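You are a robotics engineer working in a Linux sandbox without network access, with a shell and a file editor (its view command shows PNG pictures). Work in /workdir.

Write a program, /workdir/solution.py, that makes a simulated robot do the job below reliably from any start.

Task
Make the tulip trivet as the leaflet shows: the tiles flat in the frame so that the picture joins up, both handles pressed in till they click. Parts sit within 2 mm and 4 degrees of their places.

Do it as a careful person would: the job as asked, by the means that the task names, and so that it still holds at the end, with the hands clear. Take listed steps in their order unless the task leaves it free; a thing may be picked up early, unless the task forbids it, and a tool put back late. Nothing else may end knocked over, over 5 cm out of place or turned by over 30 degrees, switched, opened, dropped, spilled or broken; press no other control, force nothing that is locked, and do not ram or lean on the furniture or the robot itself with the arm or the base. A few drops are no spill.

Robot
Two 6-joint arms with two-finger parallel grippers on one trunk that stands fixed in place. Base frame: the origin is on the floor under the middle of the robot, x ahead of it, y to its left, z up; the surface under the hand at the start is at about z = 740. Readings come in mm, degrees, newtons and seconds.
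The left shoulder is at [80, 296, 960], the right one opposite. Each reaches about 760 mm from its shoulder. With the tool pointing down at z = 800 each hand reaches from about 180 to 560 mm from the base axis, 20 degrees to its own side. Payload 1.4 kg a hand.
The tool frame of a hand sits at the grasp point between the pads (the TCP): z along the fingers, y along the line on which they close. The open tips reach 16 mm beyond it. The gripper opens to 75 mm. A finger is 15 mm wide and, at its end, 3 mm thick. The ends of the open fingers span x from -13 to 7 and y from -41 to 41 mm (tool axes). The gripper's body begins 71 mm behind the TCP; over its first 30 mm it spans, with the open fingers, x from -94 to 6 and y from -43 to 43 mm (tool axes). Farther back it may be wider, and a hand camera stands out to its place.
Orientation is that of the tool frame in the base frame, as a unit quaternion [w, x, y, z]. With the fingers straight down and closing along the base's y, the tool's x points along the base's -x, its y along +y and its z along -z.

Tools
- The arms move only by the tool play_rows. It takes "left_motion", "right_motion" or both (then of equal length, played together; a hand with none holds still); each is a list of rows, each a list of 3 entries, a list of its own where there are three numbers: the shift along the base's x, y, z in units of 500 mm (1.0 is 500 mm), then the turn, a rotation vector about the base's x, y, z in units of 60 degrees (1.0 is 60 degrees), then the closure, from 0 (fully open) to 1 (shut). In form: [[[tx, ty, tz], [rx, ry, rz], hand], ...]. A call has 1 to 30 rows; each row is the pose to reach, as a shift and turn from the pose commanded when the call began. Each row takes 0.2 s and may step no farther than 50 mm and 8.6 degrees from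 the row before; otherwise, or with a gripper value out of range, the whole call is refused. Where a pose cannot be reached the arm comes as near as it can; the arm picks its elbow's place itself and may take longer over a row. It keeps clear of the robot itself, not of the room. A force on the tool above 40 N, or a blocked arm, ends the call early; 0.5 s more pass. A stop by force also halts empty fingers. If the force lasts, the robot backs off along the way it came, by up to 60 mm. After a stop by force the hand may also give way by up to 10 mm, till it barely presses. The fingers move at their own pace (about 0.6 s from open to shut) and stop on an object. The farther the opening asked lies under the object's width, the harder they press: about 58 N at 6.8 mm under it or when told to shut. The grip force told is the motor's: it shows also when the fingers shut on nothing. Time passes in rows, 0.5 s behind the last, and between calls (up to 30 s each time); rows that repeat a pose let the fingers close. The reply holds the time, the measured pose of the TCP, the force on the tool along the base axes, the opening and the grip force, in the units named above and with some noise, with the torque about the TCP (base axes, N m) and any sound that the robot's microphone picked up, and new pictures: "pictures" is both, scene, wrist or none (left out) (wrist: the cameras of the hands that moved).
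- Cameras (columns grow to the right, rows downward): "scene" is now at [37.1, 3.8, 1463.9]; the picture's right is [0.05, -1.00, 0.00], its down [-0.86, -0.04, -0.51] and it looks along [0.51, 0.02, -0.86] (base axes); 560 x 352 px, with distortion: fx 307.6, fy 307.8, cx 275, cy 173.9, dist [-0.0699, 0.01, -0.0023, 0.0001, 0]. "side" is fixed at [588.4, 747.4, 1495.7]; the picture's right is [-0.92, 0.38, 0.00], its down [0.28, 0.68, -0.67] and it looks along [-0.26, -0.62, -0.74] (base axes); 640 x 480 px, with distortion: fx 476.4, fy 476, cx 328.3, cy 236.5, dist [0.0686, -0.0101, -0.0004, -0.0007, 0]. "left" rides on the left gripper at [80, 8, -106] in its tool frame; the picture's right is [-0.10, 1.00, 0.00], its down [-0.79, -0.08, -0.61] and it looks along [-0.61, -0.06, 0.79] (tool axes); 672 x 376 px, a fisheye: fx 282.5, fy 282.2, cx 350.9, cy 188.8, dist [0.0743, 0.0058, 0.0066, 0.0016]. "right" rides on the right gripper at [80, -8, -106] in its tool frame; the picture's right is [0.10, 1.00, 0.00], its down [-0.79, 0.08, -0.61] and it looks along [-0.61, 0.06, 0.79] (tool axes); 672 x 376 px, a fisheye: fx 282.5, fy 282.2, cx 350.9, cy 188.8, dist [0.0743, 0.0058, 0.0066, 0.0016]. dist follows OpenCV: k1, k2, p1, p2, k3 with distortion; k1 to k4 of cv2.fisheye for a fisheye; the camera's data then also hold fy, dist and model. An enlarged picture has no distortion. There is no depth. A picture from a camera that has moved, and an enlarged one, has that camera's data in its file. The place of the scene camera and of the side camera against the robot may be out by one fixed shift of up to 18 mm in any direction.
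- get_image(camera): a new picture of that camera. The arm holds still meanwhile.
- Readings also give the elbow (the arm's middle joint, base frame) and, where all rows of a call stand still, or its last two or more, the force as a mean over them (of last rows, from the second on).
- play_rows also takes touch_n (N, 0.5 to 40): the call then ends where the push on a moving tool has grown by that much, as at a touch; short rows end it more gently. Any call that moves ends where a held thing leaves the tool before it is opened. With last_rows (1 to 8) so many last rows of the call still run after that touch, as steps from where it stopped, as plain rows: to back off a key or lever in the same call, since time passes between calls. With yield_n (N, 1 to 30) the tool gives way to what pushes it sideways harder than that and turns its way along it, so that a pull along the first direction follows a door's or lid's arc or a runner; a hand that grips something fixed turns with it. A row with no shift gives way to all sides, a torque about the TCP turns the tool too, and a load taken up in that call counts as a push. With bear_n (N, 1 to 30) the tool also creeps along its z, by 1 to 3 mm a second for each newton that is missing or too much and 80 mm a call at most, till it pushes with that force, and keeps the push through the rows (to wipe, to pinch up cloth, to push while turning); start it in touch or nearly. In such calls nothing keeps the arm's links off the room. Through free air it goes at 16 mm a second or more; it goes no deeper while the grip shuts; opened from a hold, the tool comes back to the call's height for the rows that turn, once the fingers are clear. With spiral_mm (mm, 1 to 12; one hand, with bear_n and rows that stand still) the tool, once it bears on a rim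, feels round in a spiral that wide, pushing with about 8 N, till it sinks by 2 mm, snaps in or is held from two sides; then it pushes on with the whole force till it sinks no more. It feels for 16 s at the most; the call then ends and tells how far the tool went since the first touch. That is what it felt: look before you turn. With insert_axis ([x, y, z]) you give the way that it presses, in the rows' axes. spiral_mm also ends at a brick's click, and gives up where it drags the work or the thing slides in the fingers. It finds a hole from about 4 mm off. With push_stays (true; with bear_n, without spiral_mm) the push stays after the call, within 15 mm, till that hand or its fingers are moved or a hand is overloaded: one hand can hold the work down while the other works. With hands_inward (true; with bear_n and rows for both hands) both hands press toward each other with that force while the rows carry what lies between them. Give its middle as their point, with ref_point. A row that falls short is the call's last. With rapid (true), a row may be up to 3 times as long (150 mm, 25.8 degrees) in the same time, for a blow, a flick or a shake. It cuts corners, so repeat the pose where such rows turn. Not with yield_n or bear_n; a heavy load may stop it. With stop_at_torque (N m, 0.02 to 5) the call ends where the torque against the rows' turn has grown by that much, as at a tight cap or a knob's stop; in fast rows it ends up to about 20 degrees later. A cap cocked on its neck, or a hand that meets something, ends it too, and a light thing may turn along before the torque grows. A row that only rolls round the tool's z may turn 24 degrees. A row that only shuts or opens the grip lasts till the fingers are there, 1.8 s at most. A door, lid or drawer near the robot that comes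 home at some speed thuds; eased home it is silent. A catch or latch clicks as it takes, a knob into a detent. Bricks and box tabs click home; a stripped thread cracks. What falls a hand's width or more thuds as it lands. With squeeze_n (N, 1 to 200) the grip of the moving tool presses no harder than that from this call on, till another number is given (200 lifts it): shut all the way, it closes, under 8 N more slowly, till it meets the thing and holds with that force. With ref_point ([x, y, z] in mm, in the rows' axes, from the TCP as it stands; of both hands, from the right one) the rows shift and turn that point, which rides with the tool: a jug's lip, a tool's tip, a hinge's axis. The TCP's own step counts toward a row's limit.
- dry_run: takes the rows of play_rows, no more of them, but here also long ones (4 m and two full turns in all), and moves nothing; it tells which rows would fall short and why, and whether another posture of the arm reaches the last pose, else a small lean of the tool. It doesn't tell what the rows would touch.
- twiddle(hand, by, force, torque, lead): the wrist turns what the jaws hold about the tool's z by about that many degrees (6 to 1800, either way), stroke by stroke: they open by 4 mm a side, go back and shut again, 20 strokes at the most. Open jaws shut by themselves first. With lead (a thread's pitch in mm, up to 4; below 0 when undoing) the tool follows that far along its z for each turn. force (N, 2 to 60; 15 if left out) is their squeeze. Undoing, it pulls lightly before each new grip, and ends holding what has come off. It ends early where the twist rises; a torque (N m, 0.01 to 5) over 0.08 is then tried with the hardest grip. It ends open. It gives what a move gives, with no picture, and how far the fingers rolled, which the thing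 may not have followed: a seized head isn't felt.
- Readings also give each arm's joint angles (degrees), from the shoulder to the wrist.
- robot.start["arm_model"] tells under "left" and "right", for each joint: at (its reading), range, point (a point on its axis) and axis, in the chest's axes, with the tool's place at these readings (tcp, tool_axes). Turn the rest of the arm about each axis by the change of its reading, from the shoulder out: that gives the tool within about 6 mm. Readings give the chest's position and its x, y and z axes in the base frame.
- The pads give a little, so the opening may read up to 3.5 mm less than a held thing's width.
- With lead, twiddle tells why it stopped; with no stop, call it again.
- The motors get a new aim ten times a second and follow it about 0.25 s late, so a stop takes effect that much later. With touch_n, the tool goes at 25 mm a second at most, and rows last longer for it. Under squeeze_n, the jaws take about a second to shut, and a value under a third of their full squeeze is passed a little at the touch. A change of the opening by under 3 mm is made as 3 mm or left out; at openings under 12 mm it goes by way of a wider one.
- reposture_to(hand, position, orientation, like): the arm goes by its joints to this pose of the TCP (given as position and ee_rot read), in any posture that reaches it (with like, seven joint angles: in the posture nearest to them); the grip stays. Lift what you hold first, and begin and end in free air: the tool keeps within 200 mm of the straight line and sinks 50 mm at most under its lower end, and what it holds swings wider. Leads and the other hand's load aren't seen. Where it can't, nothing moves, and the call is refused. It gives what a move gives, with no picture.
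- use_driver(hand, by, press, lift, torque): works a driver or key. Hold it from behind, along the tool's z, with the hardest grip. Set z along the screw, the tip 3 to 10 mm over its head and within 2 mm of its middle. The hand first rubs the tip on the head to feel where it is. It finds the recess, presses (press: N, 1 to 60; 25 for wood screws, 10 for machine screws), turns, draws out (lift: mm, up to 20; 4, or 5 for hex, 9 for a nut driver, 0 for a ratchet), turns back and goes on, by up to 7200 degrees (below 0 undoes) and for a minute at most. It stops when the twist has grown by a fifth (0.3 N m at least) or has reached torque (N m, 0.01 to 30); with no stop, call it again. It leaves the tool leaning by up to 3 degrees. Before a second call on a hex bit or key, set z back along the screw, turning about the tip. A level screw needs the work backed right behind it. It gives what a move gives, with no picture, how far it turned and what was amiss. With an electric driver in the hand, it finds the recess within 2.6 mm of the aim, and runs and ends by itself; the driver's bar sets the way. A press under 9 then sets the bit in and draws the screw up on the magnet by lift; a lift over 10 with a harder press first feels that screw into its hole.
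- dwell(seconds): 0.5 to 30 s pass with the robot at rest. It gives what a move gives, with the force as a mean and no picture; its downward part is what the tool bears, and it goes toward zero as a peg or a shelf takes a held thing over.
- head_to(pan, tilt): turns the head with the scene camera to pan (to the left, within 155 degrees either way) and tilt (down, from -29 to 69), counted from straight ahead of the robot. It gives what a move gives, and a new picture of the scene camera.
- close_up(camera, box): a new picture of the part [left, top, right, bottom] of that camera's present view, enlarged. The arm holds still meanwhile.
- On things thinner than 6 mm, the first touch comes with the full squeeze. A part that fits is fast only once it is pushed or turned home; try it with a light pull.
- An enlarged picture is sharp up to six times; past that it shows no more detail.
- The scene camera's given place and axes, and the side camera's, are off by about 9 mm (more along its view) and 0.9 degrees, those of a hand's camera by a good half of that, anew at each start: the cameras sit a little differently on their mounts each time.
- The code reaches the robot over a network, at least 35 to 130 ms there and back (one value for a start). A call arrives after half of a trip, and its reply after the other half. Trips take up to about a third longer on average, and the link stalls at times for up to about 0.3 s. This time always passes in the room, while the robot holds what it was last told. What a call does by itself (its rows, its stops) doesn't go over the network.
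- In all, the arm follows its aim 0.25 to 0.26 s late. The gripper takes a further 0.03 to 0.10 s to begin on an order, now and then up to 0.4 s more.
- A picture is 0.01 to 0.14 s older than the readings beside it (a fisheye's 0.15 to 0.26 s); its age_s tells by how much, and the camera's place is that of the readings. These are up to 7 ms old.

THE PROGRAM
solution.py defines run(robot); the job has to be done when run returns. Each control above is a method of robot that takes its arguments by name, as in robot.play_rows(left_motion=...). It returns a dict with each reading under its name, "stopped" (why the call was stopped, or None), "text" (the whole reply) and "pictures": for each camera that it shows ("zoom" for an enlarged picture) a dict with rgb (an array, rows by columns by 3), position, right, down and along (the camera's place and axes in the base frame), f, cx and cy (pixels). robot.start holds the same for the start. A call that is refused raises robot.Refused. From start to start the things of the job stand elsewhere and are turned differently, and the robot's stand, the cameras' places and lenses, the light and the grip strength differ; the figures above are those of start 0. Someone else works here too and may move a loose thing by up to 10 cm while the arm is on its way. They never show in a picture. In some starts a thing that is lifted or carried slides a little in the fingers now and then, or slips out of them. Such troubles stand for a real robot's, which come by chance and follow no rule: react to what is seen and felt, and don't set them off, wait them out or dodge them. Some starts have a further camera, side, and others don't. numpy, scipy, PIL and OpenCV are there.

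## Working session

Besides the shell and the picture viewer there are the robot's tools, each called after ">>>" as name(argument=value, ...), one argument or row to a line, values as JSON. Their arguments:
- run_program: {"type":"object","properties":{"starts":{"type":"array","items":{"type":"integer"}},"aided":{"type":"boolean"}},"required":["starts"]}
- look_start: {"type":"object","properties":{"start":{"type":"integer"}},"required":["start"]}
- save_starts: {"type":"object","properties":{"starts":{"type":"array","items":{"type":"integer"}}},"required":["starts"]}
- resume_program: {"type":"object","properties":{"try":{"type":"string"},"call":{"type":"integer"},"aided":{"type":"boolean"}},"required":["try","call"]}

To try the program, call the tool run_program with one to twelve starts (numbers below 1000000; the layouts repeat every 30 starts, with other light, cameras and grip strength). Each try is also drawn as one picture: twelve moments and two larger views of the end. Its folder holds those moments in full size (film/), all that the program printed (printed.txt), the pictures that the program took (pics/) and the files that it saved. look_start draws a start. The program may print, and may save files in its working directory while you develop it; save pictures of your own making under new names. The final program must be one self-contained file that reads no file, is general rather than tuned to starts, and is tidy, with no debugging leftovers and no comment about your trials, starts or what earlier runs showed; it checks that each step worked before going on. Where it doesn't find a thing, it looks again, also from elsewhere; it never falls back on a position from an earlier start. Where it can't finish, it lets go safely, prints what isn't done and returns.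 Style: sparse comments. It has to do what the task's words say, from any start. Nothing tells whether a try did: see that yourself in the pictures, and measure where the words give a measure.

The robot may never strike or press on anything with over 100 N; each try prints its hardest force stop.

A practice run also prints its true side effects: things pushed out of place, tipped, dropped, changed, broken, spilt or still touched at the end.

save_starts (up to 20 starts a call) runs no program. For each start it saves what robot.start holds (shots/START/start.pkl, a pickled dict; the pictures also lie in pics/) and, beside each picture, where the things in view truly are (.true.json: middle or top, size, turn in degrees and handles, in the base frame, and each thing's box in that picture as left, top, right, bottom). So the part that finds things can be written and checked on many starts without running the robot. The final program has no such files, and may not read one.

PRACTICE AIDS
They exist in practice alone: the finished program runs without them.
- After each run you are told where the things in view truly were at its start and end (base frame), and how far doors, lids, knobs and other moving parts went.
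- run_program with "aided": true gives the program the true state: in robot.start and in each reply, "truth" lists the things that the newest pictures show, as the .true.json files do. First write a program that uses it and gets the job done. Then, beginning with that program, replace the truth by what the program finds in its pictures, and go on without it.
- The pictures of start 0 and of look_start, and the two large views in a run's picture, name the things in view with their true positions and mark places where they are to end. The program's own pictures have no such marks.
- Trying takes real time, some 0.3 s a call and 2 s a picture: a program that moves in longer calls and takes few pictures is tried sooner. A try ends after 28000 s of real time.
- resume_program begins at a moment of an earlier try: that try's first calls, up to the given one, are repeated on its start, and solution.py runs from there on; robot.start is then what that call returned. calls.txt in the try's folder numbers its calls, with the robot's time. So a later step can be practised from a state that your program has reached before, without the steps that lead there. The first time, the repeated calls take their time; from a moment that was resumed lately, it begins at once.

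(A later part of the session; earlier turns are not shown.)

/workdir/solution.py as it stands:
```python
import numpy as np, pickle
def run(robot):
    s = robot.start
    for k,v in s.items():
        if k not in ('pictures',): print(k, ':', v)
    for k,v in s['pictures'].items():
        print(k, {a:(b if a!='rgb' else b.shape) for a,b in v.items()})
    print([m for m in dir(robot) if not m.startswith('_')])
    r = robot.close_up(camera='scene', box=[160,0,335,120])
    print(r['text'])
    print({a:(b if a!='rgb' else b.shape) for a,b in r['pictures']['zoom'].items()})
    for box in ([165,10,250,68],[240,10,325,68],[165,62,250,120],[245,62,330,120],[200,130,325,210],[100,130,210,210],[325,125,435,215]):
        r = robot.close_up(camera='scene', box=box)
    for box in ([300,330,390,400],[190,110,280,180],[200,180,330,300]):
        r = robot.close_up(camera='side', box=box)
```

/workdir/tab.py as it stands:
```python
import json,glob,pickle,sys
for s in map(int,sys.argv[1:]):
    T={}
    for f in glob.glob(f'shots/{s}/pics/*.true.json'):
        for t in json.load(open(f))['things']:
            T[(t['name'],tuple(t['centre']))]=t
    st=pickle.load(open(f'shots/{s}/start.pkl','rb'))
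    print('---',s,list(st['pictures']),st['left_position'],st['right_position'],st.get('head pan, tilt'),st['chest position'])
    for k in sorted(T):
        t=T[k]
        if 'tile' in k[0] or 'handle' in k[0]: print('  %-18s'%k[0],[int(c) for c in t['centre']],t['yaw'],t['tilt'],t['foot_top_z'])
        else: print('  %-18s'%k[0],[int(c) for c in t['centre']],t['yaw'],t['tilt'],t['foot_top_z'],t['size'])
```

View /workdir/v/a.png

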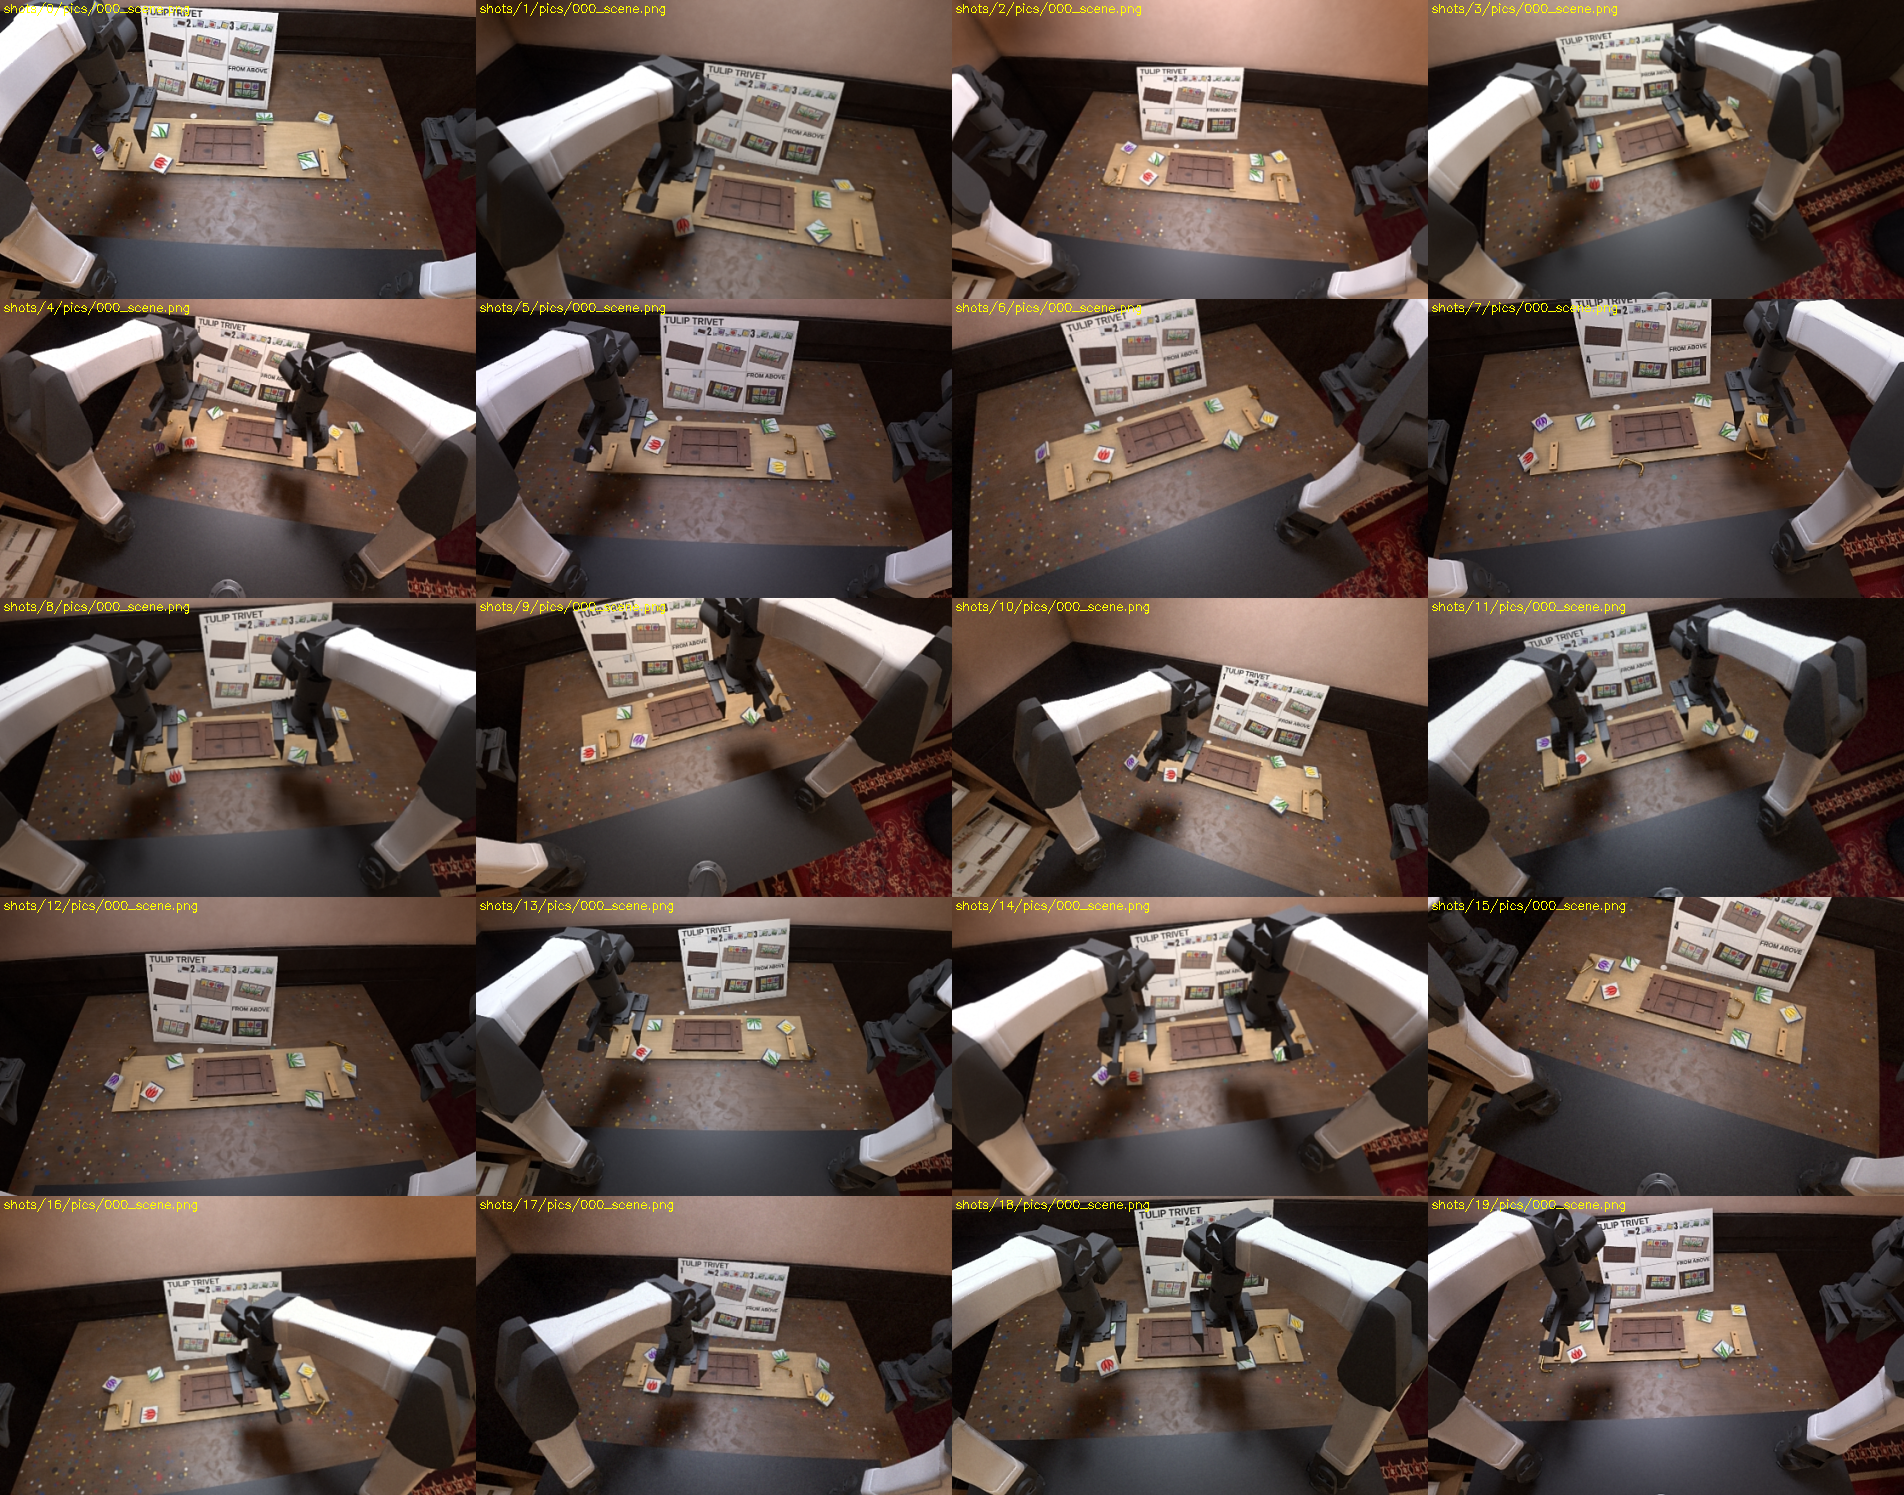

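```bash
cd /workdir; python3 tab.py 10 11 12 13 14 15 16 17 18 19 | cut -c1-90; python3 -c "
import pickle
st=pickle.load(open('shots/0/start.pkl','rb'))
print(st.keys())
import pprint
for a in st['arm_model']:
  print(a)
  for k,v in st['arm_model'][a].items(): print('  ',k,v)
for s in range(20):
  st=pickle.load(open(f'shots/{s}/start.pkl','rb'))
  print(s, [(k,round(p['f'],1),p['cx'],p['cy'],p['rgb'].shape[:2]) for k,p in st['pictures'].items()], st['pictures']['scene']['position'])
"; cat runs/002_start0/calls.txt
```

```text
--- 10 ['scene', 'right', 'left', 'side'] [293.6, 159.7, 999.4] [277.6, -434.7, 966.4] [18
  brass handle       [512, -331, 755] -154.0 82 [737.0, 773.0]
  brass handle       [548, 359, 759] 54.0 97 [750.0, 768.0]
  kit board          [528, 30, 752] -90.0 0 [740.0, 765.0] [740.0, 200.0, 25.0]
  one-leaf tile      [566, 217, 758] 21.0 0 [753.0, 763.0]
  purple tulip tile  [424, 406, 756] 154.0 25 [739.0, 772.0]
  red tulip tile     [425, 234, 757] 15.0 24 [739.0, 775.0]
  stem tile          [624, -162, 758] -151.0 0 [753.0, 763.0]
  trivet frame       [528, 30, 760] -90.0 0 [753.0, 767.0] [254.0, 138.0, 14.0]
  two-leaf tile      [432, -182, 758] -27.0 0 [753.0, 763.0]
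  yellow tulip tile  [619, -298, 758] -169.0 0 [753.0, 763.0]
--- 11 ['scene', 'right', 'left', 'side'] [320.2, 87.9, 970.6] [338.3, -201.8, 969.3] [-15
  brass handle       [383, 278, 752] 143.0 103 [733.0, 772.0]
  brass handle       [469, -446, 753] -90.0 125 [736.0, 771.0]
  kit board          [478, -70, 752] -90.0 0 [740.0, 765.0] [740.0, 200.0, 25.0]
  leaflet            [737, 26, 873] -87.0 0 [740.0, 1005.0] [420.0, 193.0, 265.0]
  one-leaf tile      [523, 135, 758] 0.0 0 [753.0, 763.0]
  purple tulip tile  [545, 290, 758] 2.0 0 [753.0, 763.0]
  red tulip tile     [439, 166, 758] 28.0 0 [753.0, 763.0]
  stem tile          [571, -247, 758] 174.0 0 [753.0, 763.0]
  trivet frame       [478, -70, 760] -90.0 0 [753.0, 767.0] [254.0, 138.0, 14.0]
  two-leaf tile      [430, -308, 758] 44.0 0 [753.0, 763.0]
  yellow tulip tile  [371, -436, 756] -133.0 18 [739.0, 772.0]
--- 12 ['scene', 'right', 'left', 'side'] [258.9, 464.4, 1002.7] [269.0, -461.2, 966.5] [-
  brass handle       [580, -393, 749] -27.0 109 [736.0, 762.0]
  brass handle       [589, 339, 753] 36.0 79 [737.0, 769.0]
  one-leaf tile      [543, 171, 758] -162.0 0 [753.0, 763.0]
  purple tulip tile  [479, 363, 755] 58.0 16 [740.0, 770.0]
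  red tulip tile     [434, 232, 758] -123.0 0 [753.0, 763.0]
  stem tile          [523, -230, 758] 180.0 0 [753.0, 763.0]
  two-leaf tile      [379, -257, 758] 78.0 0 [753.0, 763.0]
  yellow tulip tile  [480, -403, 754] 158.0 17 [740.0, 769.0]
--- 13 ['scene', 'right', 'left', 'side'] [348.5, 235.8, 992.9] [279.1, -431.8, 965.4] [0.
  brass handle       [460, -342, 754] -71.0 99 [733.0, 774.0]
  brass handle       [534, 410, 753] 97.0 99 [733.0, 773.0]
  kit board          [528, 30, 752] -90.0 0 [740.0, 765.0] [740.0, 200.0, 25.0]
  one-leaf tile      [573, 235, 758] 0.0 0 [753.0, 763.0]
  purple tulip tile  [617, 358, 758] 55.0 0 [753.0, 763.0]
  red tulip tile     [447, 264, 758] 149.0 0 [753.0, 763.0]
  stem tile          [579, -149, 758] 90.0 0 [753.0, 763.0]
  trivet frame       [528, 30, 760] -90.0 0 [753.0, 767.0] [254.0, 138.0, 14.0]
  two-leaf tile      [433, -196, 758] -122.0 0 [753.0, 763.0]
  yellow tulip tile  [565, -269, 758] -49.0 0 [753.0, 763.0]
--- 14 ['scene', 'right', 'left', 'side'] [319.0, 93.1, 970.5] [282.1, -177.7, 1019.5] [-6
  brass handle       [419, -459, 759] 87.0 97 [750.0, 768.0]
  brass handle       [559, 187, 758] 86.0 92 [749.0, 768.0]
  kit board          [478, -120, 752] -90.0 0 [740.0, 765.0] [740.0, 200.0, 25.0]
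  one-leaf tile      [523, 85, 758] 0.0 0 [753.0, 763.0]
  purple tulip tile  [385, 239, 758] -45.0 0 [753.0, 763.0]
  red tulip tile     [369, 132, 755] 176.0 22 [740.0, 770.0]
  stem tile          [523, -330, 758] 180.0 0 [753.0, 763.0]
  trivet frame       [478, -120, 760] -90.0 0 [753.0, 767.0] [254.0, 138.0, 14.0]
  two-leaf tile      [390, -364, 758] -178.0 0 [753.0, 763.0]
  yellow tulip tile  [594, -428, 754] 60.0 15 [740.0, 768.0]
--- 15 ['scene', 'right', 'left', 'side'] [230.0, 501.5, 965.4] [286.9, -419.5, 995.7] [18
  brass handle       [498, -76, 759] -99.0 97 [750.0, 768.0]
  brass handle       [516, 445, 759] -121.0 97 [750.0, 768.0]
  one-leaf tile      [564, 298, 758] 173.0 0 [753.0, 763.0]
  purple tulip tile  [534, 375, 758] -180.0 0 [753.0, 763.0]
  red tulip tile     [443, 319, 758] 33.0 0 [753.0, 763.0]
  stem tile          [573, -148, 758] 178.0 0 [753.0, 763.0]
  two-leaf tile      [401, -107, 758] 87.0 0 [753.0, 763.0]
  yellow tulip tile  [529, -242, 758] 127.0 0 [753.0, 763.0]
--- 16 ['scene', 'right', 'left', 'side'] [256.8, 473.5, 1006.7] [311.0, -118.7, 969.3] [-
  brass handle       [373, -338, 753] 165.0 99 [733.0, 773.0]
  brass handle       [443, 346, 755] 132.0 81 [737.0, 773.0]
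  kit board          [478, -20, 752] -90.0 0 [740.0, 765.0] [740.0, 200.0, 25.0]
  leaflet            [728, -82, 873] -91.0 0 [740.0, 1005.0] [420.0, 193.0, 265.0]
  one-leaf tile      [568, 196, 758] -72.0 0 [753.0, 763.0]
  purple tulip tile  [545, 349, 758] 151.0 0 [753.0, 763.0]
  red tulip tile     [412, 208, 758] -2.0 0 [753.0, 763.0]
  stem tile          [537, -208, 758] -55.0 0 [753.0, 763.0]
  trivet frame       [478, -20, 760] -90.0 0 [753.0, 767.0] [254.0, 138.0, 14.0]
  two-leaf tile      [433, -230, 758] -90.0 0 [753.0, 763.0]
  yellow tulip tile  [506, -347, 758] -44.0 0 [753.0, 763.0]
--- 17 ['scene', 'right', 'left', 'side'] [315.5, 101.5, 970.5] [261.6, -464.8, 968.9] [3.
  brass handle       [448, 340, 759] 90.0 101 [747.0, 771.0]
  brass handle       [481, -238, 759] -14.0 97 [750.0, 768.0]
  kit board          [478, -20, 752] -90.0 0 [740.0, 765.0] [740.0, 200.0, 25.0]
  one-leaf tile      [566, 166, 758] -151.0 0 [753.0, 763.0]
  purple tulip tile  [518, 265, 758] -38.0 0 [753.0, 763.0]
  red tulip tile     [387, 236, 758] -93.0 0 [753.0, 763.0]
  stem tile          [547, -237, 758] -68.0 0 [753.0, 763.0]
  trivet frame       [478, -20, 760] -90.0 0 [753.0, 767.0] [254.0, 138.0, 14.0]
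  two-leaf tile      [518, -401, 755] -112.0 18 [740.0, 770.0]
  yellow tulip tile  [385, -375, 758] -134.0 0 [753.0, 763.0]
--- 18 ['scene', 'right', 'left', 'side'] [298.0, 150.8, 968.7] [316.9, -99.4, 969.6] [-2.
  brass handle       [489, -306, 759] 5.0 97 [750.0, 768.0]
  brass handle       [492, 343, 758] -138.0 93 [749.0, 768.0]
  kit board          [478, -20, 752] -90.0 0 [740.0, 765.0] [740.0, 200.0, 25.0]
  leaflet            [725, -116, 873] -84.0 0 [740.0, 1005.0] [420.0, 193.0, 265.0]
  one-leaf tile      [517, 196, 758] -79.0 0 [753.0, 763.0]
  purple tulip tile  [593, 331, 753] -82.0 17 [740.0, 767.0]
  red tulip tile     [385, 193, 758] 113.0 0 [753.0, 763.0]
  stem tile          [523, -230, 758] -180.0 0 [753.0, 763.0]
  trivet frame       [478, -20, 760] -90.0 0 [753.0, 767.0] [254.0, 138.0, 14.0]
  two-leaf tile      [387, -208, 758] 99.0 0 [753.0, 763.0]
  yellow tulip tile  [516, -397, 756] -113.0 19 [739.0, 772.0]
--- 19 ['scene', 'right', 'left', 'side'] [296.6, 152.3, 1018.0] [280.9, -437.6, 1012.4] [
  brass handle       [366, -111, 753] -170.0 125 [736.0, 771.0]
  brass handle       [382, 365, 755] -143.0 80 [737.0, 773.0]
  kit board          [478, 30, 752] -90.0 0 [740.0, 765.0] [740.0, 200.0, 25.0]
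  one-leaf tile      [524, 247, 758] -82.0 0 [753.0, 763.0]
  purple tulip tile  [557, 392, 758] -121.0 0 [753.0, 763.0]
  red tulip tile     [406, 268, 758] -62.0 0 [753.0, 763.0]
  stem tile          [548, -183, 758] 159.0 0 [753.0, 763.0]
  trivet frame       [478, 30, 760] -90.0 0 [753.0, 767.0] [254.0, 138.0, 14.0]
  two-leaf tile      [403, -225, 758] -137.0 0 [753.0, 763.0]
  yellow tulip tile  [570, -315, 758] 175.0 0 [753.0, 763.0]
dict_keys(['stopped', 'text', 'clock', 'left_position', 'left_ee_rot', 'left_ft_force', 'left_wrist_torque', 'left_finger_gap', 'left_grip_force', 'left_joint angles', 'left_elbow', 'right_position', 'right_ee_rot', 'right_ft_force', 'right_wrist_torque', 'right_finger_gap', 'right_grip_force', 'right_joint angles', 'right_elbow', 'chest position', 'chest axes', 'head pan, tilt', 'pictures', 'arm_model'])
left
   at [10.29, 6.01, 0.0, 88.91, 84.82, 89.61, 10.14]
   range [[-148.0, 173.0], [-88.0, 118.0], [0.0, 0.0], [2.0, 175.0], [-88.0, 88.0], [2.0, 178.0], [-118.0, 118.0]]
   point [[60.0, 300.0, -40.9], [79.7, 296.4, 0.0], [79.7, 296.4, 0.0], [106.9, 291.5, 262.5], [352.1, 246.9, 301.3], [391.3, 239.8, 227.5], [352.6, 246.6, 192.0]]
   axis [[0.0, 0.0, -1.0], [0.1787, 0.9839, 0.0], [0.0, 0.0, 0.0], [0.1787, 0.9839, 0.0], [0.1787, 0.9839, 0.0], [0.9839, -0.1787, 0.0045], [-0.0032, 0.0075, 1.0]]
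   slides [False, False, False, False, False, False, False]
   tcp [309.0, 245.7, 60.9]
   tool_axes [[-1.0, 0.0027, -0.0032], [0.0027, 1.0, -0.0075], [0.0032, -0.0075, -1.0]]
right
   at [-21.03, 6.66, 0.0, 100.6, 73.49, 90.44, -20.55]
   range [[-148.0, 173.0], [-88.0, 118.0], [0.0, 0.0], [2.0, 175.0], [-88.0, 88.0], [2.0, 178.0], [-118.0, 118.0]]
   point [[60.0, -300.0, -40.9], [78.7, -307.2, 0.0], [78.7, -307.2, 0.0], [107.2, -318.1, 262.2], [342.2, -408.5, 246.8], [378.2, -422.3, 172.3], [340.8, -408.2, 137.5]]
   axis [[0.0, 0.0, 1.0], [0.3588, 0.9334, 0.0], [0.0, 0.0, 0.0], [0.3588, 0.9334, 0.0], [0.3588, 0.9334, 0.0], [-0.9333, 0.3588, 0.013], [-0.0149, -0.0025, -0.9999]]
   slides [False, False, False, False, False, False, False]
   tcp [294.9, -408.2, 7.2]
   tool_axes [[-0.9999, 0.0082, 0.0149], [0.0082, 1.0, -0.0026], [-0.0149, -0.0025, -0.9999]]
0 [('scene', 307.6, 275.0, 173.9, (352, 560)), ('right', 282.5, 350.9, 188.8, (376, 672)), ('left', 282.5, 350.9, 188.8, (376, 672)), ('side', 476.4, 328.3, 236.5, (480, 640))] [  37.1    3.8 1463.9]
1 [('scene', 313.0, 275.0, 173.9, (352, 560)), ('right', 282.5, 350.9, 188.8, (376, 672)), ('left', 282.5, 350.9, 188.8, (376, 672)), ('side', 641.3, 328.3, 236.5, (480, 640))] [  49.7   17.2 1479.1]
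2 [('scene', 248.4, 275.0, 173.9, (352, 560)), ('right', 282.5, 350.9, 188.8, (376, 672)), ('left', 282.5, 350.9, 188.8, (376, 672)), ('side', 548.7, 328.3, 236.5, (480, 640))] [  45.5    8.9 1472.7]
3 [('scene', 262.0, 275.0, 173.9, (352, 560)), ('right', 282.5, 350.9, 188.8, (376, 672)), ('left', 282.5, 350.9, 188.8, (376, 672)), ('side', 463.3, 328.3, 236.5, (480, 640))] [  33.   -25.6 1463.7]
4 [('scene', 256.3, 275.0, 173.9, (352, 560)), ('right', 282.5, 350.9, 188.8, (376, 672)), ('left', 282.5, 350.9, 188.8, (376, 672)), ('side', 415.8, 328.3, 236.5, (480, 640))] [  34.9   13.1 1462.8]
5 [('scene', 314.5, 275.0, 173.9, (352, 560)), ('right', 282.5, 350.9, 188.8, (376, 672)), ('left', 282.5, 350.9, 188.8, (376, 672)), ('side', 507.1, 328.3, 236.5, (480, 640))] [  40.1    3.9 1466.8]
6 [('scene', 293.2, 275.0, 173.9, (352, 560)), ('right', 282.5, 350.9, 188.8, (376, 672)), ('left', 282.5, 350.9, 188.8, (376, 672)), ('side', 469.4, 328.3, 236.5, (480, 640))] [  31.1  -28.8 1463.2]
7 [('scene', 311.6, 275.0, 173.9, (352, 560)), ('right', 282.5, 350.9, 188.8, (376, 672)), ('left', 282.5, 350.9, 188.8, (376, 672)), ('side', 525.8, 328.3, 236.5, (480, 640))] [  34.7  -12.  1462.4]
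8 [('scene', 307.5, 275.0, 173.9, (352, 560)), ('right', 282.5, 350.9, 188.8, (376, 672)), ('left', 282.5, 350.9, 188.8, (376, 672)), ('side', 641.3, 328.3, 236.5, (480, 640))] [  36.7   -3.9 1463.6]
9 [('scene', 271.6, 275.0, 173.9, (352, 560)), ('right', 282.5, 350.9, 188.8, (376, 672)), ('left', 282.5, 350.9, 188.8, (376, 672)), ('side', 641.3, 328.3, 236.5, (480, 640))] [  23.   -20.8 1454.9]
10 [('scene', 247.0, 275.0, 173.9, (352, 560)), ('right', 282.5, 350.9, 188.8, (376, 672)), ('left', 282.5, 350.9, 188.8, (376, 672)), ('side', 520.1, 328.3, 236.5, (480, 640))] [  44.3   30.5 1476.7]
11 [('scene', 273.1, 275.0, 173.9, (352, 560)), ('right', 282.5, 350.9, 188.8, (376, 672)), ('left', 282.5, 350.9, 188.8, (376, 672)), ('side', 502.0, 328.3, 236.5, (480, 640))] [  30.5  -21.4 1460.6]
12 [('scene', 296.9, 275.0, 173.9, (352, 560)), ('right', 282.5, 350.9, 188.8, (376, 672)), ('left', 282.5, 350.9, 188.8, (376, 672)), ('side', 438.5, 328.3, 236.5, (480, 640))] [  48.6   -5.8 1476.1]
13 [('scene', 270.2, 275.0, 173.9, (352, 560)), ('right', 282.5, 350.9, 188.8, (376, 672)), ('left', 282.5, 350.9, 188.8, (376, 672)), ('side', 474.1, 328.3, 236.5, (480, 640))] [4.0000e+01 1.0000e+00 1.4666e+03]
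14 [('scene', 272.3, 275.0, 173.9, (352, 560)), ('right', 282.5, 350.9, 188.8, (376, 672)), ('left', 282.5, 350.9, 188.8, (376, 672)), ('side', 641.3, 328.3, 236.5, (480, 640))] [  38.1  -10.2 1465.3]
15 [('scene', 308.7, 275.0, 173.9, (352, 560)), ('right', 282.5, 350.9, 188.8, (376, 672)), ('left', 282.5, 350.9, 188.8, (376, 672)), ('side', 463.2, 328.3, 236.5, (480, 640))] [  22.4   22.5 1454.8]
16 [('scene', 276.4, 275.0, 173.9, (352, 560)), ('right', 282.5, 350.9, 188.8, (376, 672)), ('left', 282.5, 350.9, 188.8, (376, 672)), ('side', 487.7, 328.3, 236.5, (480, 640))] [  52.9  -13.5 1482.5]
17 [('scene', 259.0, 275.0, 173.9, (352, 560)), ('right', 282.5, 350.9, 188.8, (376, 672)), ('left', 282.5, 350.9, 188.8, (376, 672)), ('side', 430.9, 328.3, 236.5, (480, 640))] [  45.8    5.7 1472.8]
18 [('scene', 314.8, 275.0, 173.9, (352, 560)), ('right', 282.5, 350.9, 188.8, (376, 672)), ('left', 282.5, 350.9, 188.8, (376, 672)), ('side', 452.1, 328.3, 236.5, (480, 640))] [  38.4   -3.6 1465.1]
19 [('scene', 272.3, 275.0, 173.9, (352, 560)), ('right', 282.5, 350.9, 188.8, (376, 672)), ('left', 282.5, 350.9, 188.8, (376, 672)), ('side', 526.8, 328.3, 236.5, (480, 640))] [  36.    -2.8 1462.9]
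1 0.1 s close_up
2 0.2 s close_up
3 0.3 s close_up
4 0.5 s close_up
5 0.6 s close_up
6 0.7 s close_up
7 0.8 s close_up
8 1.0 s close_up
9 1.1 s close_up
10 1.2 s close_up
11 1.4 s close_up
```

>>> look_start(
  start=3,
)

```text
clock: 0.0
left_position: [319.1, 106.4, 969.0]
left_ee_rot: [0.005, 0.002, 1.0, 0.003]
left_ft_force: [-0.1, 0.2, 0.1]
left_wrist_torque: [-0.01, 0.01, 0.01]
left_finger_gap: 75.0
left_grip_force: 0.1
left_joint angles: [32.8, 19.0, 0.0, 84.7, 76.0, 90.6, 32.6]
left_elbow: [149.1, 242.0, 1209.7]
right_position: [334.6, -206.1, 969.8]
right_ee_rot: [-0.001, -0.003, 1.0, 0.007]
right_ft_force: [-0.1, -0.3, -0.7]
right_wrist_torque: [-0.01, -0.03, 0.02]
right_finger_gap: 75.0
right_grip_force: 0.0
right_joint angles: [16.0, 13.0, 0.0, 92.4, 74.4, 89.2, 15.8]
right_elbow: [135.9, -278.0, 1217.0]
chest position: [0.1, -0.1, 960.0]
chest axes: [[1.0, 0.0, 0.0], [0.0, 1.0, 0.0], [0.0, 0.0, 1.0]]
head pan, tilt: [-18.0, 59.4]
pictures: runs/004_start3/pics/000_scene.png, runs/004_start3/pics/000_right.png, runs/004_start3/pics/000_left.png, runs/004_start3/pics/000_side.png
```

View /workdir/runs/004_start3/pics/000_side.png

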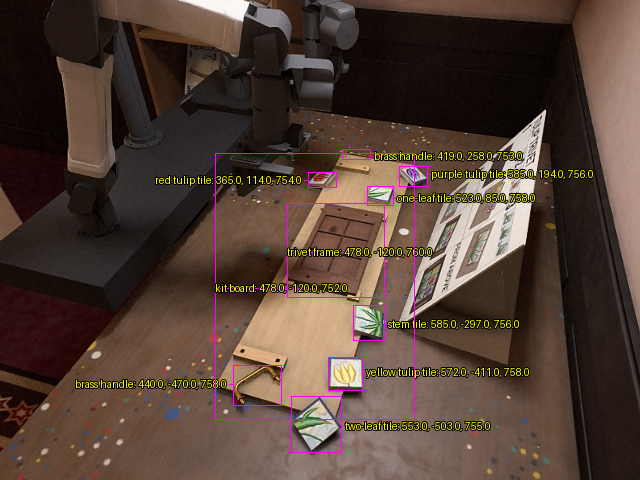

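View /workdir/runs/002_start0/film.png

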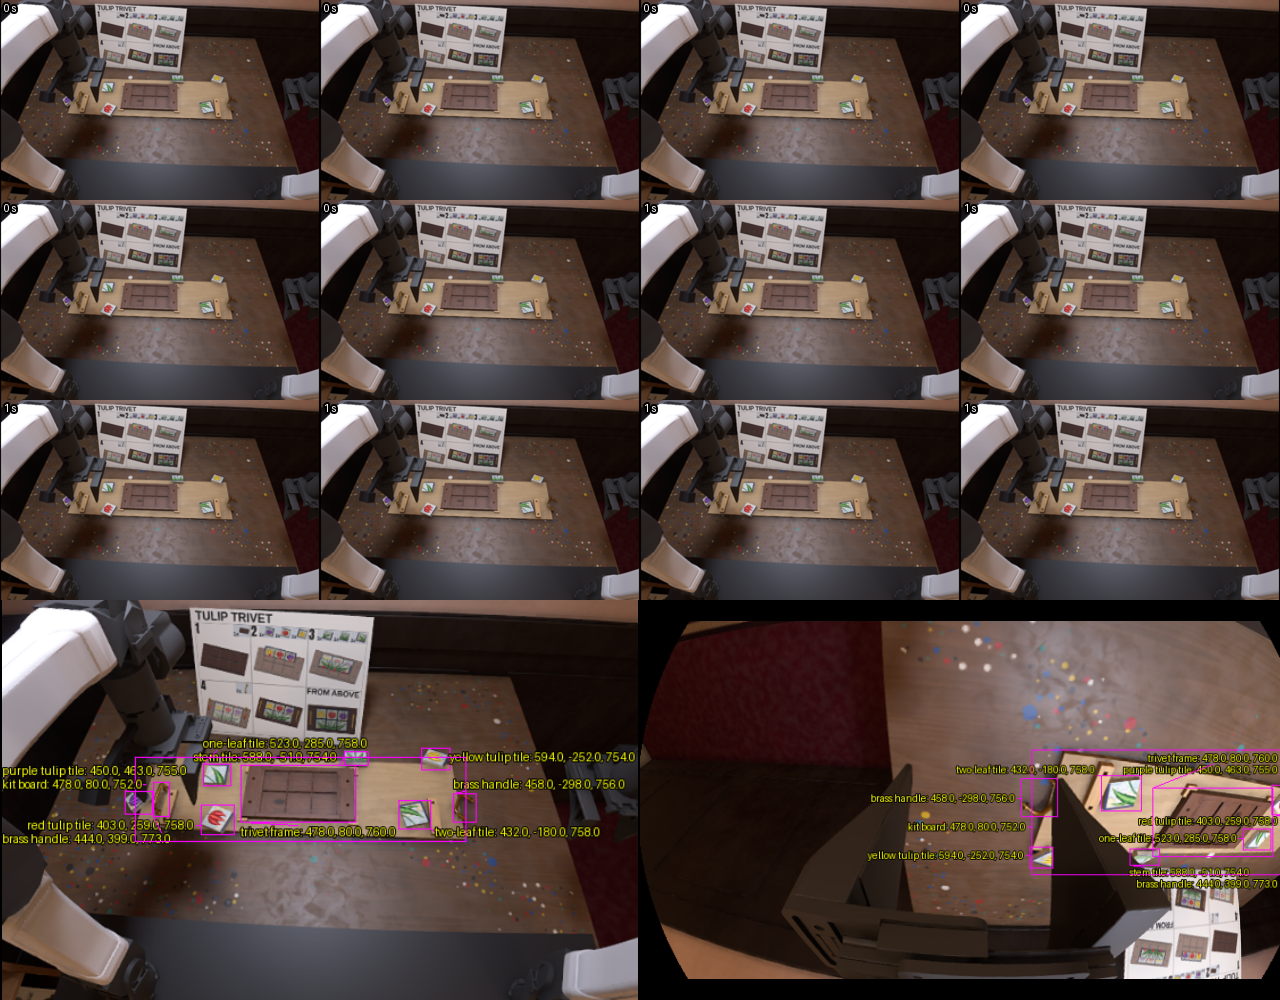

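```bash
cd /workdir; cat > kin0.py <<'EOF'
import pickle, numpy as np
from scipy.spatial.transform import Rotation as Ro
np.set_printoptions(precision=2,suppress=True,linewidth=160)
def fk(m,q,chest):
    R=np.array(m['tool_axes']).T; p=np.array(m['tcp'],float)
    pts=[]
    for j in range(6,-1,-1):
        a=np.array(m['axis'][j]); 
        if not a.any(): continue
        Q=Ro.from_rotvec(a/np.linalg.norm(a)*np.radians(q[j]-m['at'][j])).as_matrix(); c=np.array(m['point'][j])
        p=Q@(p-c)+c; R=Q@R
        pts=[(Q@(x-c)+c,Q@b) for x,b in pts]; pts.insert(0,(c,a))
    return p+chest,R,pts
st0=pickle.load(open('shots/0/start.pkl','rb'))
for h in ('left','right'):
    m=st0['arm_model'][h]
    p,R,pts=fk(m,[0,0,0,90,90,90,0],np.array([0,0,960.]))
    print(h,p,R); [print('  ',x,b) for x,b in pts]
    for s in range(1,12):
        st=pickle.load(open(f'shots/{s}/start.pkl','rb'))
        p,R,_=fk(m,st[h+'_joint angles'],np.array(st['chest position']))
        q=st[h+'_ee_rot']; Rr=Ro.from_quat(q[1:]+q[:1])
        c=st['pictures'][h]; Rt=Rr.as_matrix()
        print(s,p-st[h+'_position'],np.degrees((Ro.from_matrix(R)*Rr.inv()).as_rotvec()), Rt.T@(c['position']-st[h+'_position']), Rt.T@c['along']*100, Rt.T@c['right']*100)
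EOF
python3 kin0.py
```

```text
left [ 281.03  299.94 1043.72] [[-1.  0. -0.]
 [ 0.  1. -0.]
 [ 0. -0. -1.]]
   [ 60.  300.  -40.9] [ 0.  0. -1.]
   [ 80.03 299.98   0.  ] [0. 1. 0.]
   [ 80.03 300.02 263.95] [0. 1. 0.]
   [325.01 299.93 323.98] [0. 1. 0.]
   [364.51 299.95 250.  ] [ 1. -0. -0.]
   [325.05 299.97 214.68] [0. 0. 1.]
1 [-0.05 -0.02 -0.17] [-0.01 -0.01 -0.03] [  79.99    7.93 -106.79] [-60.95  -6.04  79.06] [-9.88 99.51 -0.02]
2 [ 0.3   0.02 -0.05] [0.02 0.01 0.04] [  79.58    8.18 -106.78] [-60.86  -5.96  79.13] [-9.67 99.54  0.06]
3 [0.08 0.31 0.18] [ 0.   -0.    0.03] [  80.06    8.12 -107.16] [-60.81  -6.13  79.16] [-9.87 99.51  0.12]
4 [-0.05 -0.05  0.07] [-0.04  0.01 -0.06] [  78.91    8.48 -107.11] [-60.93  -6.19  79.05] [-9.95 99.5   0.13]
5 [-0.17 -0.06  0.2 ] [-0.12  0.06  0.06] [  79.52    7.52 -107.12] [-60.85  -6.06  79.12] [-9.6  99.54  0.26]
6 [ 0.31 -0.23 -0.06] [0.01 0.03 0.02] [  79.27    7.41 -106.96] [-60.86  -6.02  79.11] [-9.74 99.53  0.09]
7 [-0.34 -0.32 -0.19] [-0.09  0.06  0.03] [  79.1     7.74 -106.92] [-60.97  -5.97  79.04] [-9.75 99.53 -0.01]
8 [0.02 0.22 0.35] [ 0.03 -0.01  0.09] [  79.83    7.36 -106.97] [-60.97  -5.83  79.05] [-9.69 99.52 -0.14]
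9 [-0.07  0.16  0.11] [0.06 0.03 0.05] [  78.96    8.01 -106.76] [-60.93  -5.96  79.06] [-9.6  99.54  0.1 ]
10 [-0.02  0.1   0.3 ] [ 0.03 -0.05 -0.14] [  79.      8.05 -107.01] [-60.88  -6.02  79.1 ] [-9.92 99.51 -0.08]
11 [-0.19 -0.04  0.12] [-0.01 -0.01 -0.15] [  79.66    8.18 -107.27] [-60.83  -6.1   79.14] [-9.88 99.51  0.08]
right [ 281.03 -300.   1043.69] [[-1. -0.  0.]
 [-0.  1. -0.]
 [-0.  0. -1.]]
   [  60.  -300.   -40.9] [0. 0. 1.]
   [  80.04 -300.01    0.  ] [-0.  1.  0.]
   [  79.94 -299.96  263.97] [-0.  1.  0.]
   [ 324.96 -300.01  323.97] [-0.  1.  0.]
   [ 364.48 -299.97  249.98] [-1. -0. -0.]
   [ 324.97 -299.96  214.66] [ 0. -0. -1.]
1 [ 0.03 -0.36 -0.02] [-0.11  0.01  0.07] [  79.4    -8.12 -105.73] [-60.84   6.    79.15] [ 9.81 99.53 -0.01]
2 [ 0.28 -0.28  0.26] [-0.05 -0.12  0.07] [  80.06   -8.25 -105.86] [-60.97   5.94  79.04] [ 9.71 99.53  0.01]
3 [ 0.36 -0.31 -0.04] [ 0.02 -0.09 -0.14] [  79.36   -8.05 -105.37] [-60.89   5.87  79.11] [ 9.57 99.54 -0.01]
4 [ 0.2  -0.41 -0.05] [0.05 0.07 0.03] [  79.55   -7.71 -105.86] [-60.81   5.94  79.17] [ 9.7  99.53 -0.02]
5 [ 0.17 -0.33  0.06] [-0.05  0.07 -0.14] [  78.87   -7.69 -105.67] [-60.82   5.87  79.17] [ 9.72 99.52  0.1 ]
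6 [ 0.49 -0.25 -0.22] [-0.03 -0.    0.05] [  79.06   -7.69 -105.79] [-60.95   5.83  79.07] [ 9.7  99.52  0.14]
7 [-0.27 -0.14 -0.14] [ 0.05  0.16 -0.04] [  79.43   -7.38 -105.78] [-60.8    6.04  79.17] [ 9.63 99.54 -0.21]
8 [0.05 0.26 0.43] [-0.04 -0.06  0.08] [  79.25   -7.9  -105.76] [-61.02   6.09  78.99] [ 9.93 99.51  0.  ]
9 [ 0.13  0.35 -0.4 ] [ 0.07  0.05 -0.01] [  79.64   -7.38 -105.76] [-60.89   5.91  79.11] [ 9.74 99.52  0.07]
10 [0.23 0.28 0.26] [-0.04 -0.12 -0.01] [  80.06   -7.42 -105.79] [-60.93   5.98  79.06] [ 9.69 99.53 -0.07]
11 [-0.34  0.   -0.27] [ 0.02  0.03 -0.13] [  79.65   -8.04 -105.73] [-60.9    5.91  79.1 ] [ 9.62 99.54 -0.03]
```

```bash
mkdir -p /workdir/src; cd /workdir; cat > src/base.py <<'EOF'
import numpy as np
import cv2
from scipy.spatial.transform import Rotation
from scipy.optimize import least_squares

HANDS = ('left', 'right')
UP = np.array([0.0, 0.0, 1.0])
DOWN = np.diag([-1.0, 1.0, -1.0])


# ---------------------------------------------------------------- geometry

def unit(v):
    v = np.asarray(v, float)
    return v / np.linalg.norm(v, axis=-1, keepdims=True)


def rot(vec):
    """Rotation matrix of a rotation vector in degrees."""
    return cv2.Rodrigues(np.radians(np.asarray(vec, float)))[0]


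def rotvec(R):
    return np.degrees(Rotation.from_matrix(R[:3, :3]).as_rotvec())


def rx(a):
    return rot([a, 0, 0])


def ry(a):
    return rot([0, a, 0])


def rz(a):
    return rot([0, 0, a])


def pose(R=None, p=(0, 0, 0)):
    T = np.eye(4)
    if R is not None:
        T[:3, :3] = R
    T[:3, 3] = p
    return T


def inv(T):
    return pose(T[:3, :3].T, -T[:3, :3].T @ T[:3, 3])


def apply(T, pts):
    return np.asarray(pts, float) @ T[:3, :3].T + T[:3, 3]


def shifted(T, d):
    return pose(T[:3, :3], T[:3, 3] + np.asarray(d, float))


def nudged(T, x):
    """T shifted by x[:3] and turned by x[3:] about its own origin, in outer axes."""
    return pose(rot(x[3:6]) @ T[:3, :3], T[:3, 3] + x[:3])


def gap(A, B):
    """Shift and turn that lead from pose A to pose B."""
    return B[:3, 3] - A[:3, 3], rotvec(B[:3, :3] @ A[:3, :3].T)


def wrap(a):
    return (a + 180.0) % 360.0 - 180.0


def yaw_of(T):
    return np.degrees(np.arctan2(T[1, 0] - T[0, 1], T[0, 0] + T[1, 1]))


def tilt_of(T):
    return np.degrees(np.arccos(np.clip(T[2, 2], -1, 1)))


# ---------------------------------------------------------------- kinematics

UPPER_ARM, FOREARM, FOREARM_BEND = 264.0, np.hypot(245.0, 60.0), np.degrees(np.arctan2(60.0, 245.0))
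WRIST_LINK, WRIST_POINT = 74.0, np.array([-44.0, 0.0, -166.3])
JOINT_LOW = np.array([-140.0, -88.0, 2.0, -88.0, -88.0, -118.0])
JOINT_HIGH = np.array([140.0, 118.0, 175.0, 88.0, 88.0, 118.0])


def shoulder(hand):
    return np.array([60.0, 300.0 if hand == 'left' else -300.0, 960.0])


def arm_joints(hand, T):
    """Swing, shoulder, elbow, wrist pitch, wrist yaw and roll for a tool pose; None beyond reach."""
    w = apply(T, WRIST_POINT) - shoulder(hand)
    swing = np.degrees(np.arctan2(w[1], w[0]))
    R = rz(-swing) @ T[:3, :3]
    side = np.degrees(np.arcsin(np.clip(R[1, 2], -1, 1)))
    lean = np.arctan2(R[0, 2], -R[2, 2])
    r = np.hypot(w[0], w[1]) - 20.0 - WRIST_LINK * np.sin(lean)
    z = w[2] + WRIST_LINK * np.cos(lean)
    d = np.hypot(r, z)
    if not abs(UPPER_ARM - FOREARM) + 1 < d < UPPER_ARM + FOREARM:
        return None
    inner = np.degrees(np.arccos((UPPER_ARM ** 2 + FOREARM ** 2 - d * d) / (2 * UPPER_ARM * FOREARM)))
    q2 = np.degrees(np.arctan2(r, z) - np.arccos((UPPER_ARM ** 2 + d * d - FOREARM ** 2) / (2 * UPPER_ARM * d)))
    q3 = 180.0 + FOREARM_BEND - inner
    q4 = 180.0 - np.degrees(lean) - q2 - q3
    M = (ry(-np.degrees(lean)) @ rx(side)).T @ R @ DOWN.T
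    return np.array([swing, q2, q3, q4, side, np.degrees(np.arctan2(M[1, 0], M[0, 0]))])


def arm_pose(hand, q):
    lean = 180.0 - q[1] - q[2] - q[3]
    a, b, c = np.radians([q[1], q[1] + q[2] - FOREARM_BEND, lean])
    r = 20.0 + UPPER_ARM * np.sin(a) + FOREARM * np.sin(b) + WRIST_LINK * np.sin(c)
    z = UPPER_ARM * np.cos(a) + FOREARM * np.cos(b) - WRIST_LINK * np.cos(c)
    R = rz(q[0]) @ ry(-lean) @ rx(q[4]) @ rz(q[5]) @ DOWN
    return pose(R, shoulder(hand) + rz(q[0]) @ [r, 0.0, z] - R @ WRIST_POINT)


def read_pose(reply, hand):
    w, x, y, z = reply[hand + '_ee_rot']
    return pose(Rotation.from_quat([x, y, z, w]).as_matrix(), reply[hand + '_position'])
EOF
cat > t_kin.py <<'EOF'
exec(open('src/base.py').read())
import pickle
np.set_printoptions(precision=2,suppress=True,linewidth=160)
for s in range(4):
    st=pickle.load(open(f'shots/{s}/start.pkl','rb'))
    for h in HANDS:
        T=read_pose(st,h); q=arm_joints(h,T)
        print(h,q,st[h+'_joint angles'],np.abs(arm_pose(h,q)-T).max())
# reach
for lean in (0,10,20,30,40):
  for roll in (0,60,110):
    best=0
    for r in range(300,800,2):
        T=pose(ry(-lean)@rz(roll)@DOWN,[60+r,300,772])
        q=arm_joints('left',T)
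        if q is not None and (q>JOINT_LOW).all() and (q<JOINT_HIGH).all(): best=r;qq=q
    print(lean,roll,best,qq)
EOF
python3 t_kin.py
```

```text
left [-10.34   6.04  88.87  84.81  -0.3   10.11] [10.3, 6.0, 0.0, 88.9, 84.8, 89.6, 10.1] 1.1368683772161603e-13
right [-20.95   6.68 100.61  73.48  -0.54  20.49] [-21.0, 6.7, 0.0, 100.6, 73.5, 90.4, -20.6] 1.1368683772161603e-13
left [-30.11  13.81  83.84  82.06  -0.5   29.54] [30.1, 13.8, 0.0, 83.9, 82.0, 89.5, 29.5] 5.684341886080802e-14
right [-31.41   5.89 101.4   73.25  -0.2   30.95] [-31.4, 5.9, 0.0, 101.4, 73.2, 90.3, -31.0] 5.684341886080802e-14
left [ 33.     5.75  93.36  80.99   0.48 -32.54] [-33.0, 5.8, 0.0, 93.3, 81.0, 90.5, -32.5] 1.1368683772161603e-13
right [-33.38   5.78 101.71  72.63  -0.22  32.92] [-33.4, 5.7, 0.0, 101.7, 72.6, 90.2, -33.0] 5.684341886080802e-14
left [-32.87  19.07  84.64  75.99   0.6   32.64] [32.8, 19.0, 0.0, 84.7, 76.0, 90.6, 32.6] 5.684341886080802e-14
right [ 16.06  13.05  92.34  74.5    0.8  -15.72] [16.0, 13.0, 0.0, 92.4, 74.4, 89.2, 15.8] 1.1368683772161603e-13
0 0 488 [ 0.   79.79 22.72 77.49  0.    0.  ]
0 60 510 [ 4.1  82.55 17.11 80.35  0.   55.9 ]
0 110 546 [  4.45  80.65  20.97  78.38   0.   105.55]
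10 0 530 [ 0.   79.38 22.64 67.98  0.    0.  ]
10 60 552 [ 4.   82.37 17.43 70.22 -0.69 56.06]
10 110 588 [  4.34  81.18  21.32  67.53  -0.75 105.72]
20 0 574 [ 0.   82.01 18.08 59.91  0.    0.  ]
20 60 594 [ 3.91 82.74 18.3  59.   -1.34 56.33]
20 110 628 [  4.25  81.51  23.69  54.86  -1.45 106.01]
30 0 616 [ 0.   82.7  19.11 48.18  0.    0.  ]
30 60 634 [ 3.83 82.94 21.11 46.   -1.91 56.69]
30 110 666 [  4.15  84.05  23.06  42.96  -2.07 106.4 ]
40 0 656 [ 0.   85.03 18.39 36.58  0.    0.  ]
40 60 672 [ 3.75 86.54 18.5  35.02 -2.41 57.13]
40 110 700 [  4.07  89.    18.88  32.19  -2.61 106.88]
```

```bash
cd /workdir; cat > src/explore_lib.py <<'EOF'
import pickle, os
np.set_printoptions(precision=2,suppress=True,linewidth=160)
class X:
    def __init__(s,robot):
        s.r=robot; s.last=robot.start; s.grip={'left':0.0,'right':0.0}; s.log=[]
    def T(s,h): return read_pose(s.last,h)
    def play(s,**kw):
        kw.setdefault('pictures','none')
        s.last=s.r.play_rows(**kw)
        if s.last['stopped']: print('STOP',s.last['stopped'])
        return s.last
    def rows(s,h,B,step=30,turn=6,hold=1,grip=None,A=None):
        A=s.T(h) if A is None else A
        if grip is not None: s.grip[h]=grip
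        d,w=gap(A,B)
        n=int(max(1,np.ceil(np.linalg.norm(d)/step),np.ceil(np.linalg.norm(w)/turn)))
        rows=[[list(d*k/n/500),list(w*k/n/60),s.grip[h]] for k in range(1,n+1)]
        return (rows+[rows[-1]]*hold)
    def go(s,h,B,iters=1,step=30,turn=6,grip=None,verbose=True,**kw):
        for i in range(iters):
            rows=s.rows(h,B,step,turn,1,grip)
            while len(rows)>30:
                s.play(**{h+'_motion':rows[:28]},**kw); rows=s.rows(h,B,step,turn,1,grip)
            s.play(**{h+'_motion':rows},**kw)
            d,w=gap(B,s.T(h))
            if verbose: print(h,'go',B[:3,3],'err',d,w,'F',s.last[h+'_ft_force'],'t',s.last['clock'])
    def pic(s,cam,box=None,tag=''):
        r=s.r.get_image(camera=cam) if box is None else s.r.close_up(camera=cam,box=box)
        p=r['pictures'][cam if box is None else 'zoom']
        s.log.append(dict(tag=tag,cam=cam,box=box,pic=p,state={k:v for k,v in s.last.items() if k not in('pictures','arm_model')},truth=r.get('truth')))
        return p
    def save(s):
        pickle.dump(s.log,open('log.pkl','wb'))
EOF
cat > src/e1.py <<'EOF'
def run(robot):
    x=X(robot)
    r=robot.get_image(camera='left'); print(r.keys()); print(r['text'])
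    r=robot.head_to(pan=0,tilt=58); print(r['text']); x.last=r
    x.go('left',pose(DOWN,[300,420,960]),2)
    x.pic('scene')
    for b in ([190,130,283,188],[250,130,343,188],[190,160,283,218],[250,160,343,218]): x.pic('scene',b,'frame')
    x.go('left',pose(DOWN,[440,160,880]),4)
    x.pic('left'); x.pic('scene')
    x.go('left',pose(ry(-15)@DOWN,[490,150,810]),4)
    x.pic('left'); x.pic('scene');x.pic('side')
    x.pic('left',[200,20,424,146]);x.pic('left',[200,120,424,246]); x.pic('left',[380,20,604,146]);x.pic('left',[380,120,604,246])
    x.pic('side',[200,180,330,300])
    B=x.T('left')
    for d in ([1,0,0],[2,0,0],[3,0,0],[3,1,0],[3,2,0],[3,0,0],[0,0,0],[0,0,-1],[0,0,-2],[0,0,0]):
        x.go('left',shifted(B,d),2)
    x.go('left',pose(DOWN,[400,200,900]),2)
    x.go('left',pose(rz(90)@DOWN,[400,200,900]),2)
    x.pic('scene'); x.pic('side'); x.pic('left')
    x.pic('scene',[110,80,250,170])
    x.go('left',pose(rz(90)@DOWN,[400,200,900]),1,grip=1.0)
    print(x.last['text'])
    x.pic('left'); x.pic('left',[250,100,450,213])
    x.go('left',pose(rz(90)@DOWN,[400,200,900]),1,grip=0.28)
    print(x.last['text'])
    x.pic('left'); x.pic('left',[250,100,450,213])
    x.save()
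EOF
cat src/base.py src/explore_lib.py src/e1.py > solution.py
```

```text
(no output)
```

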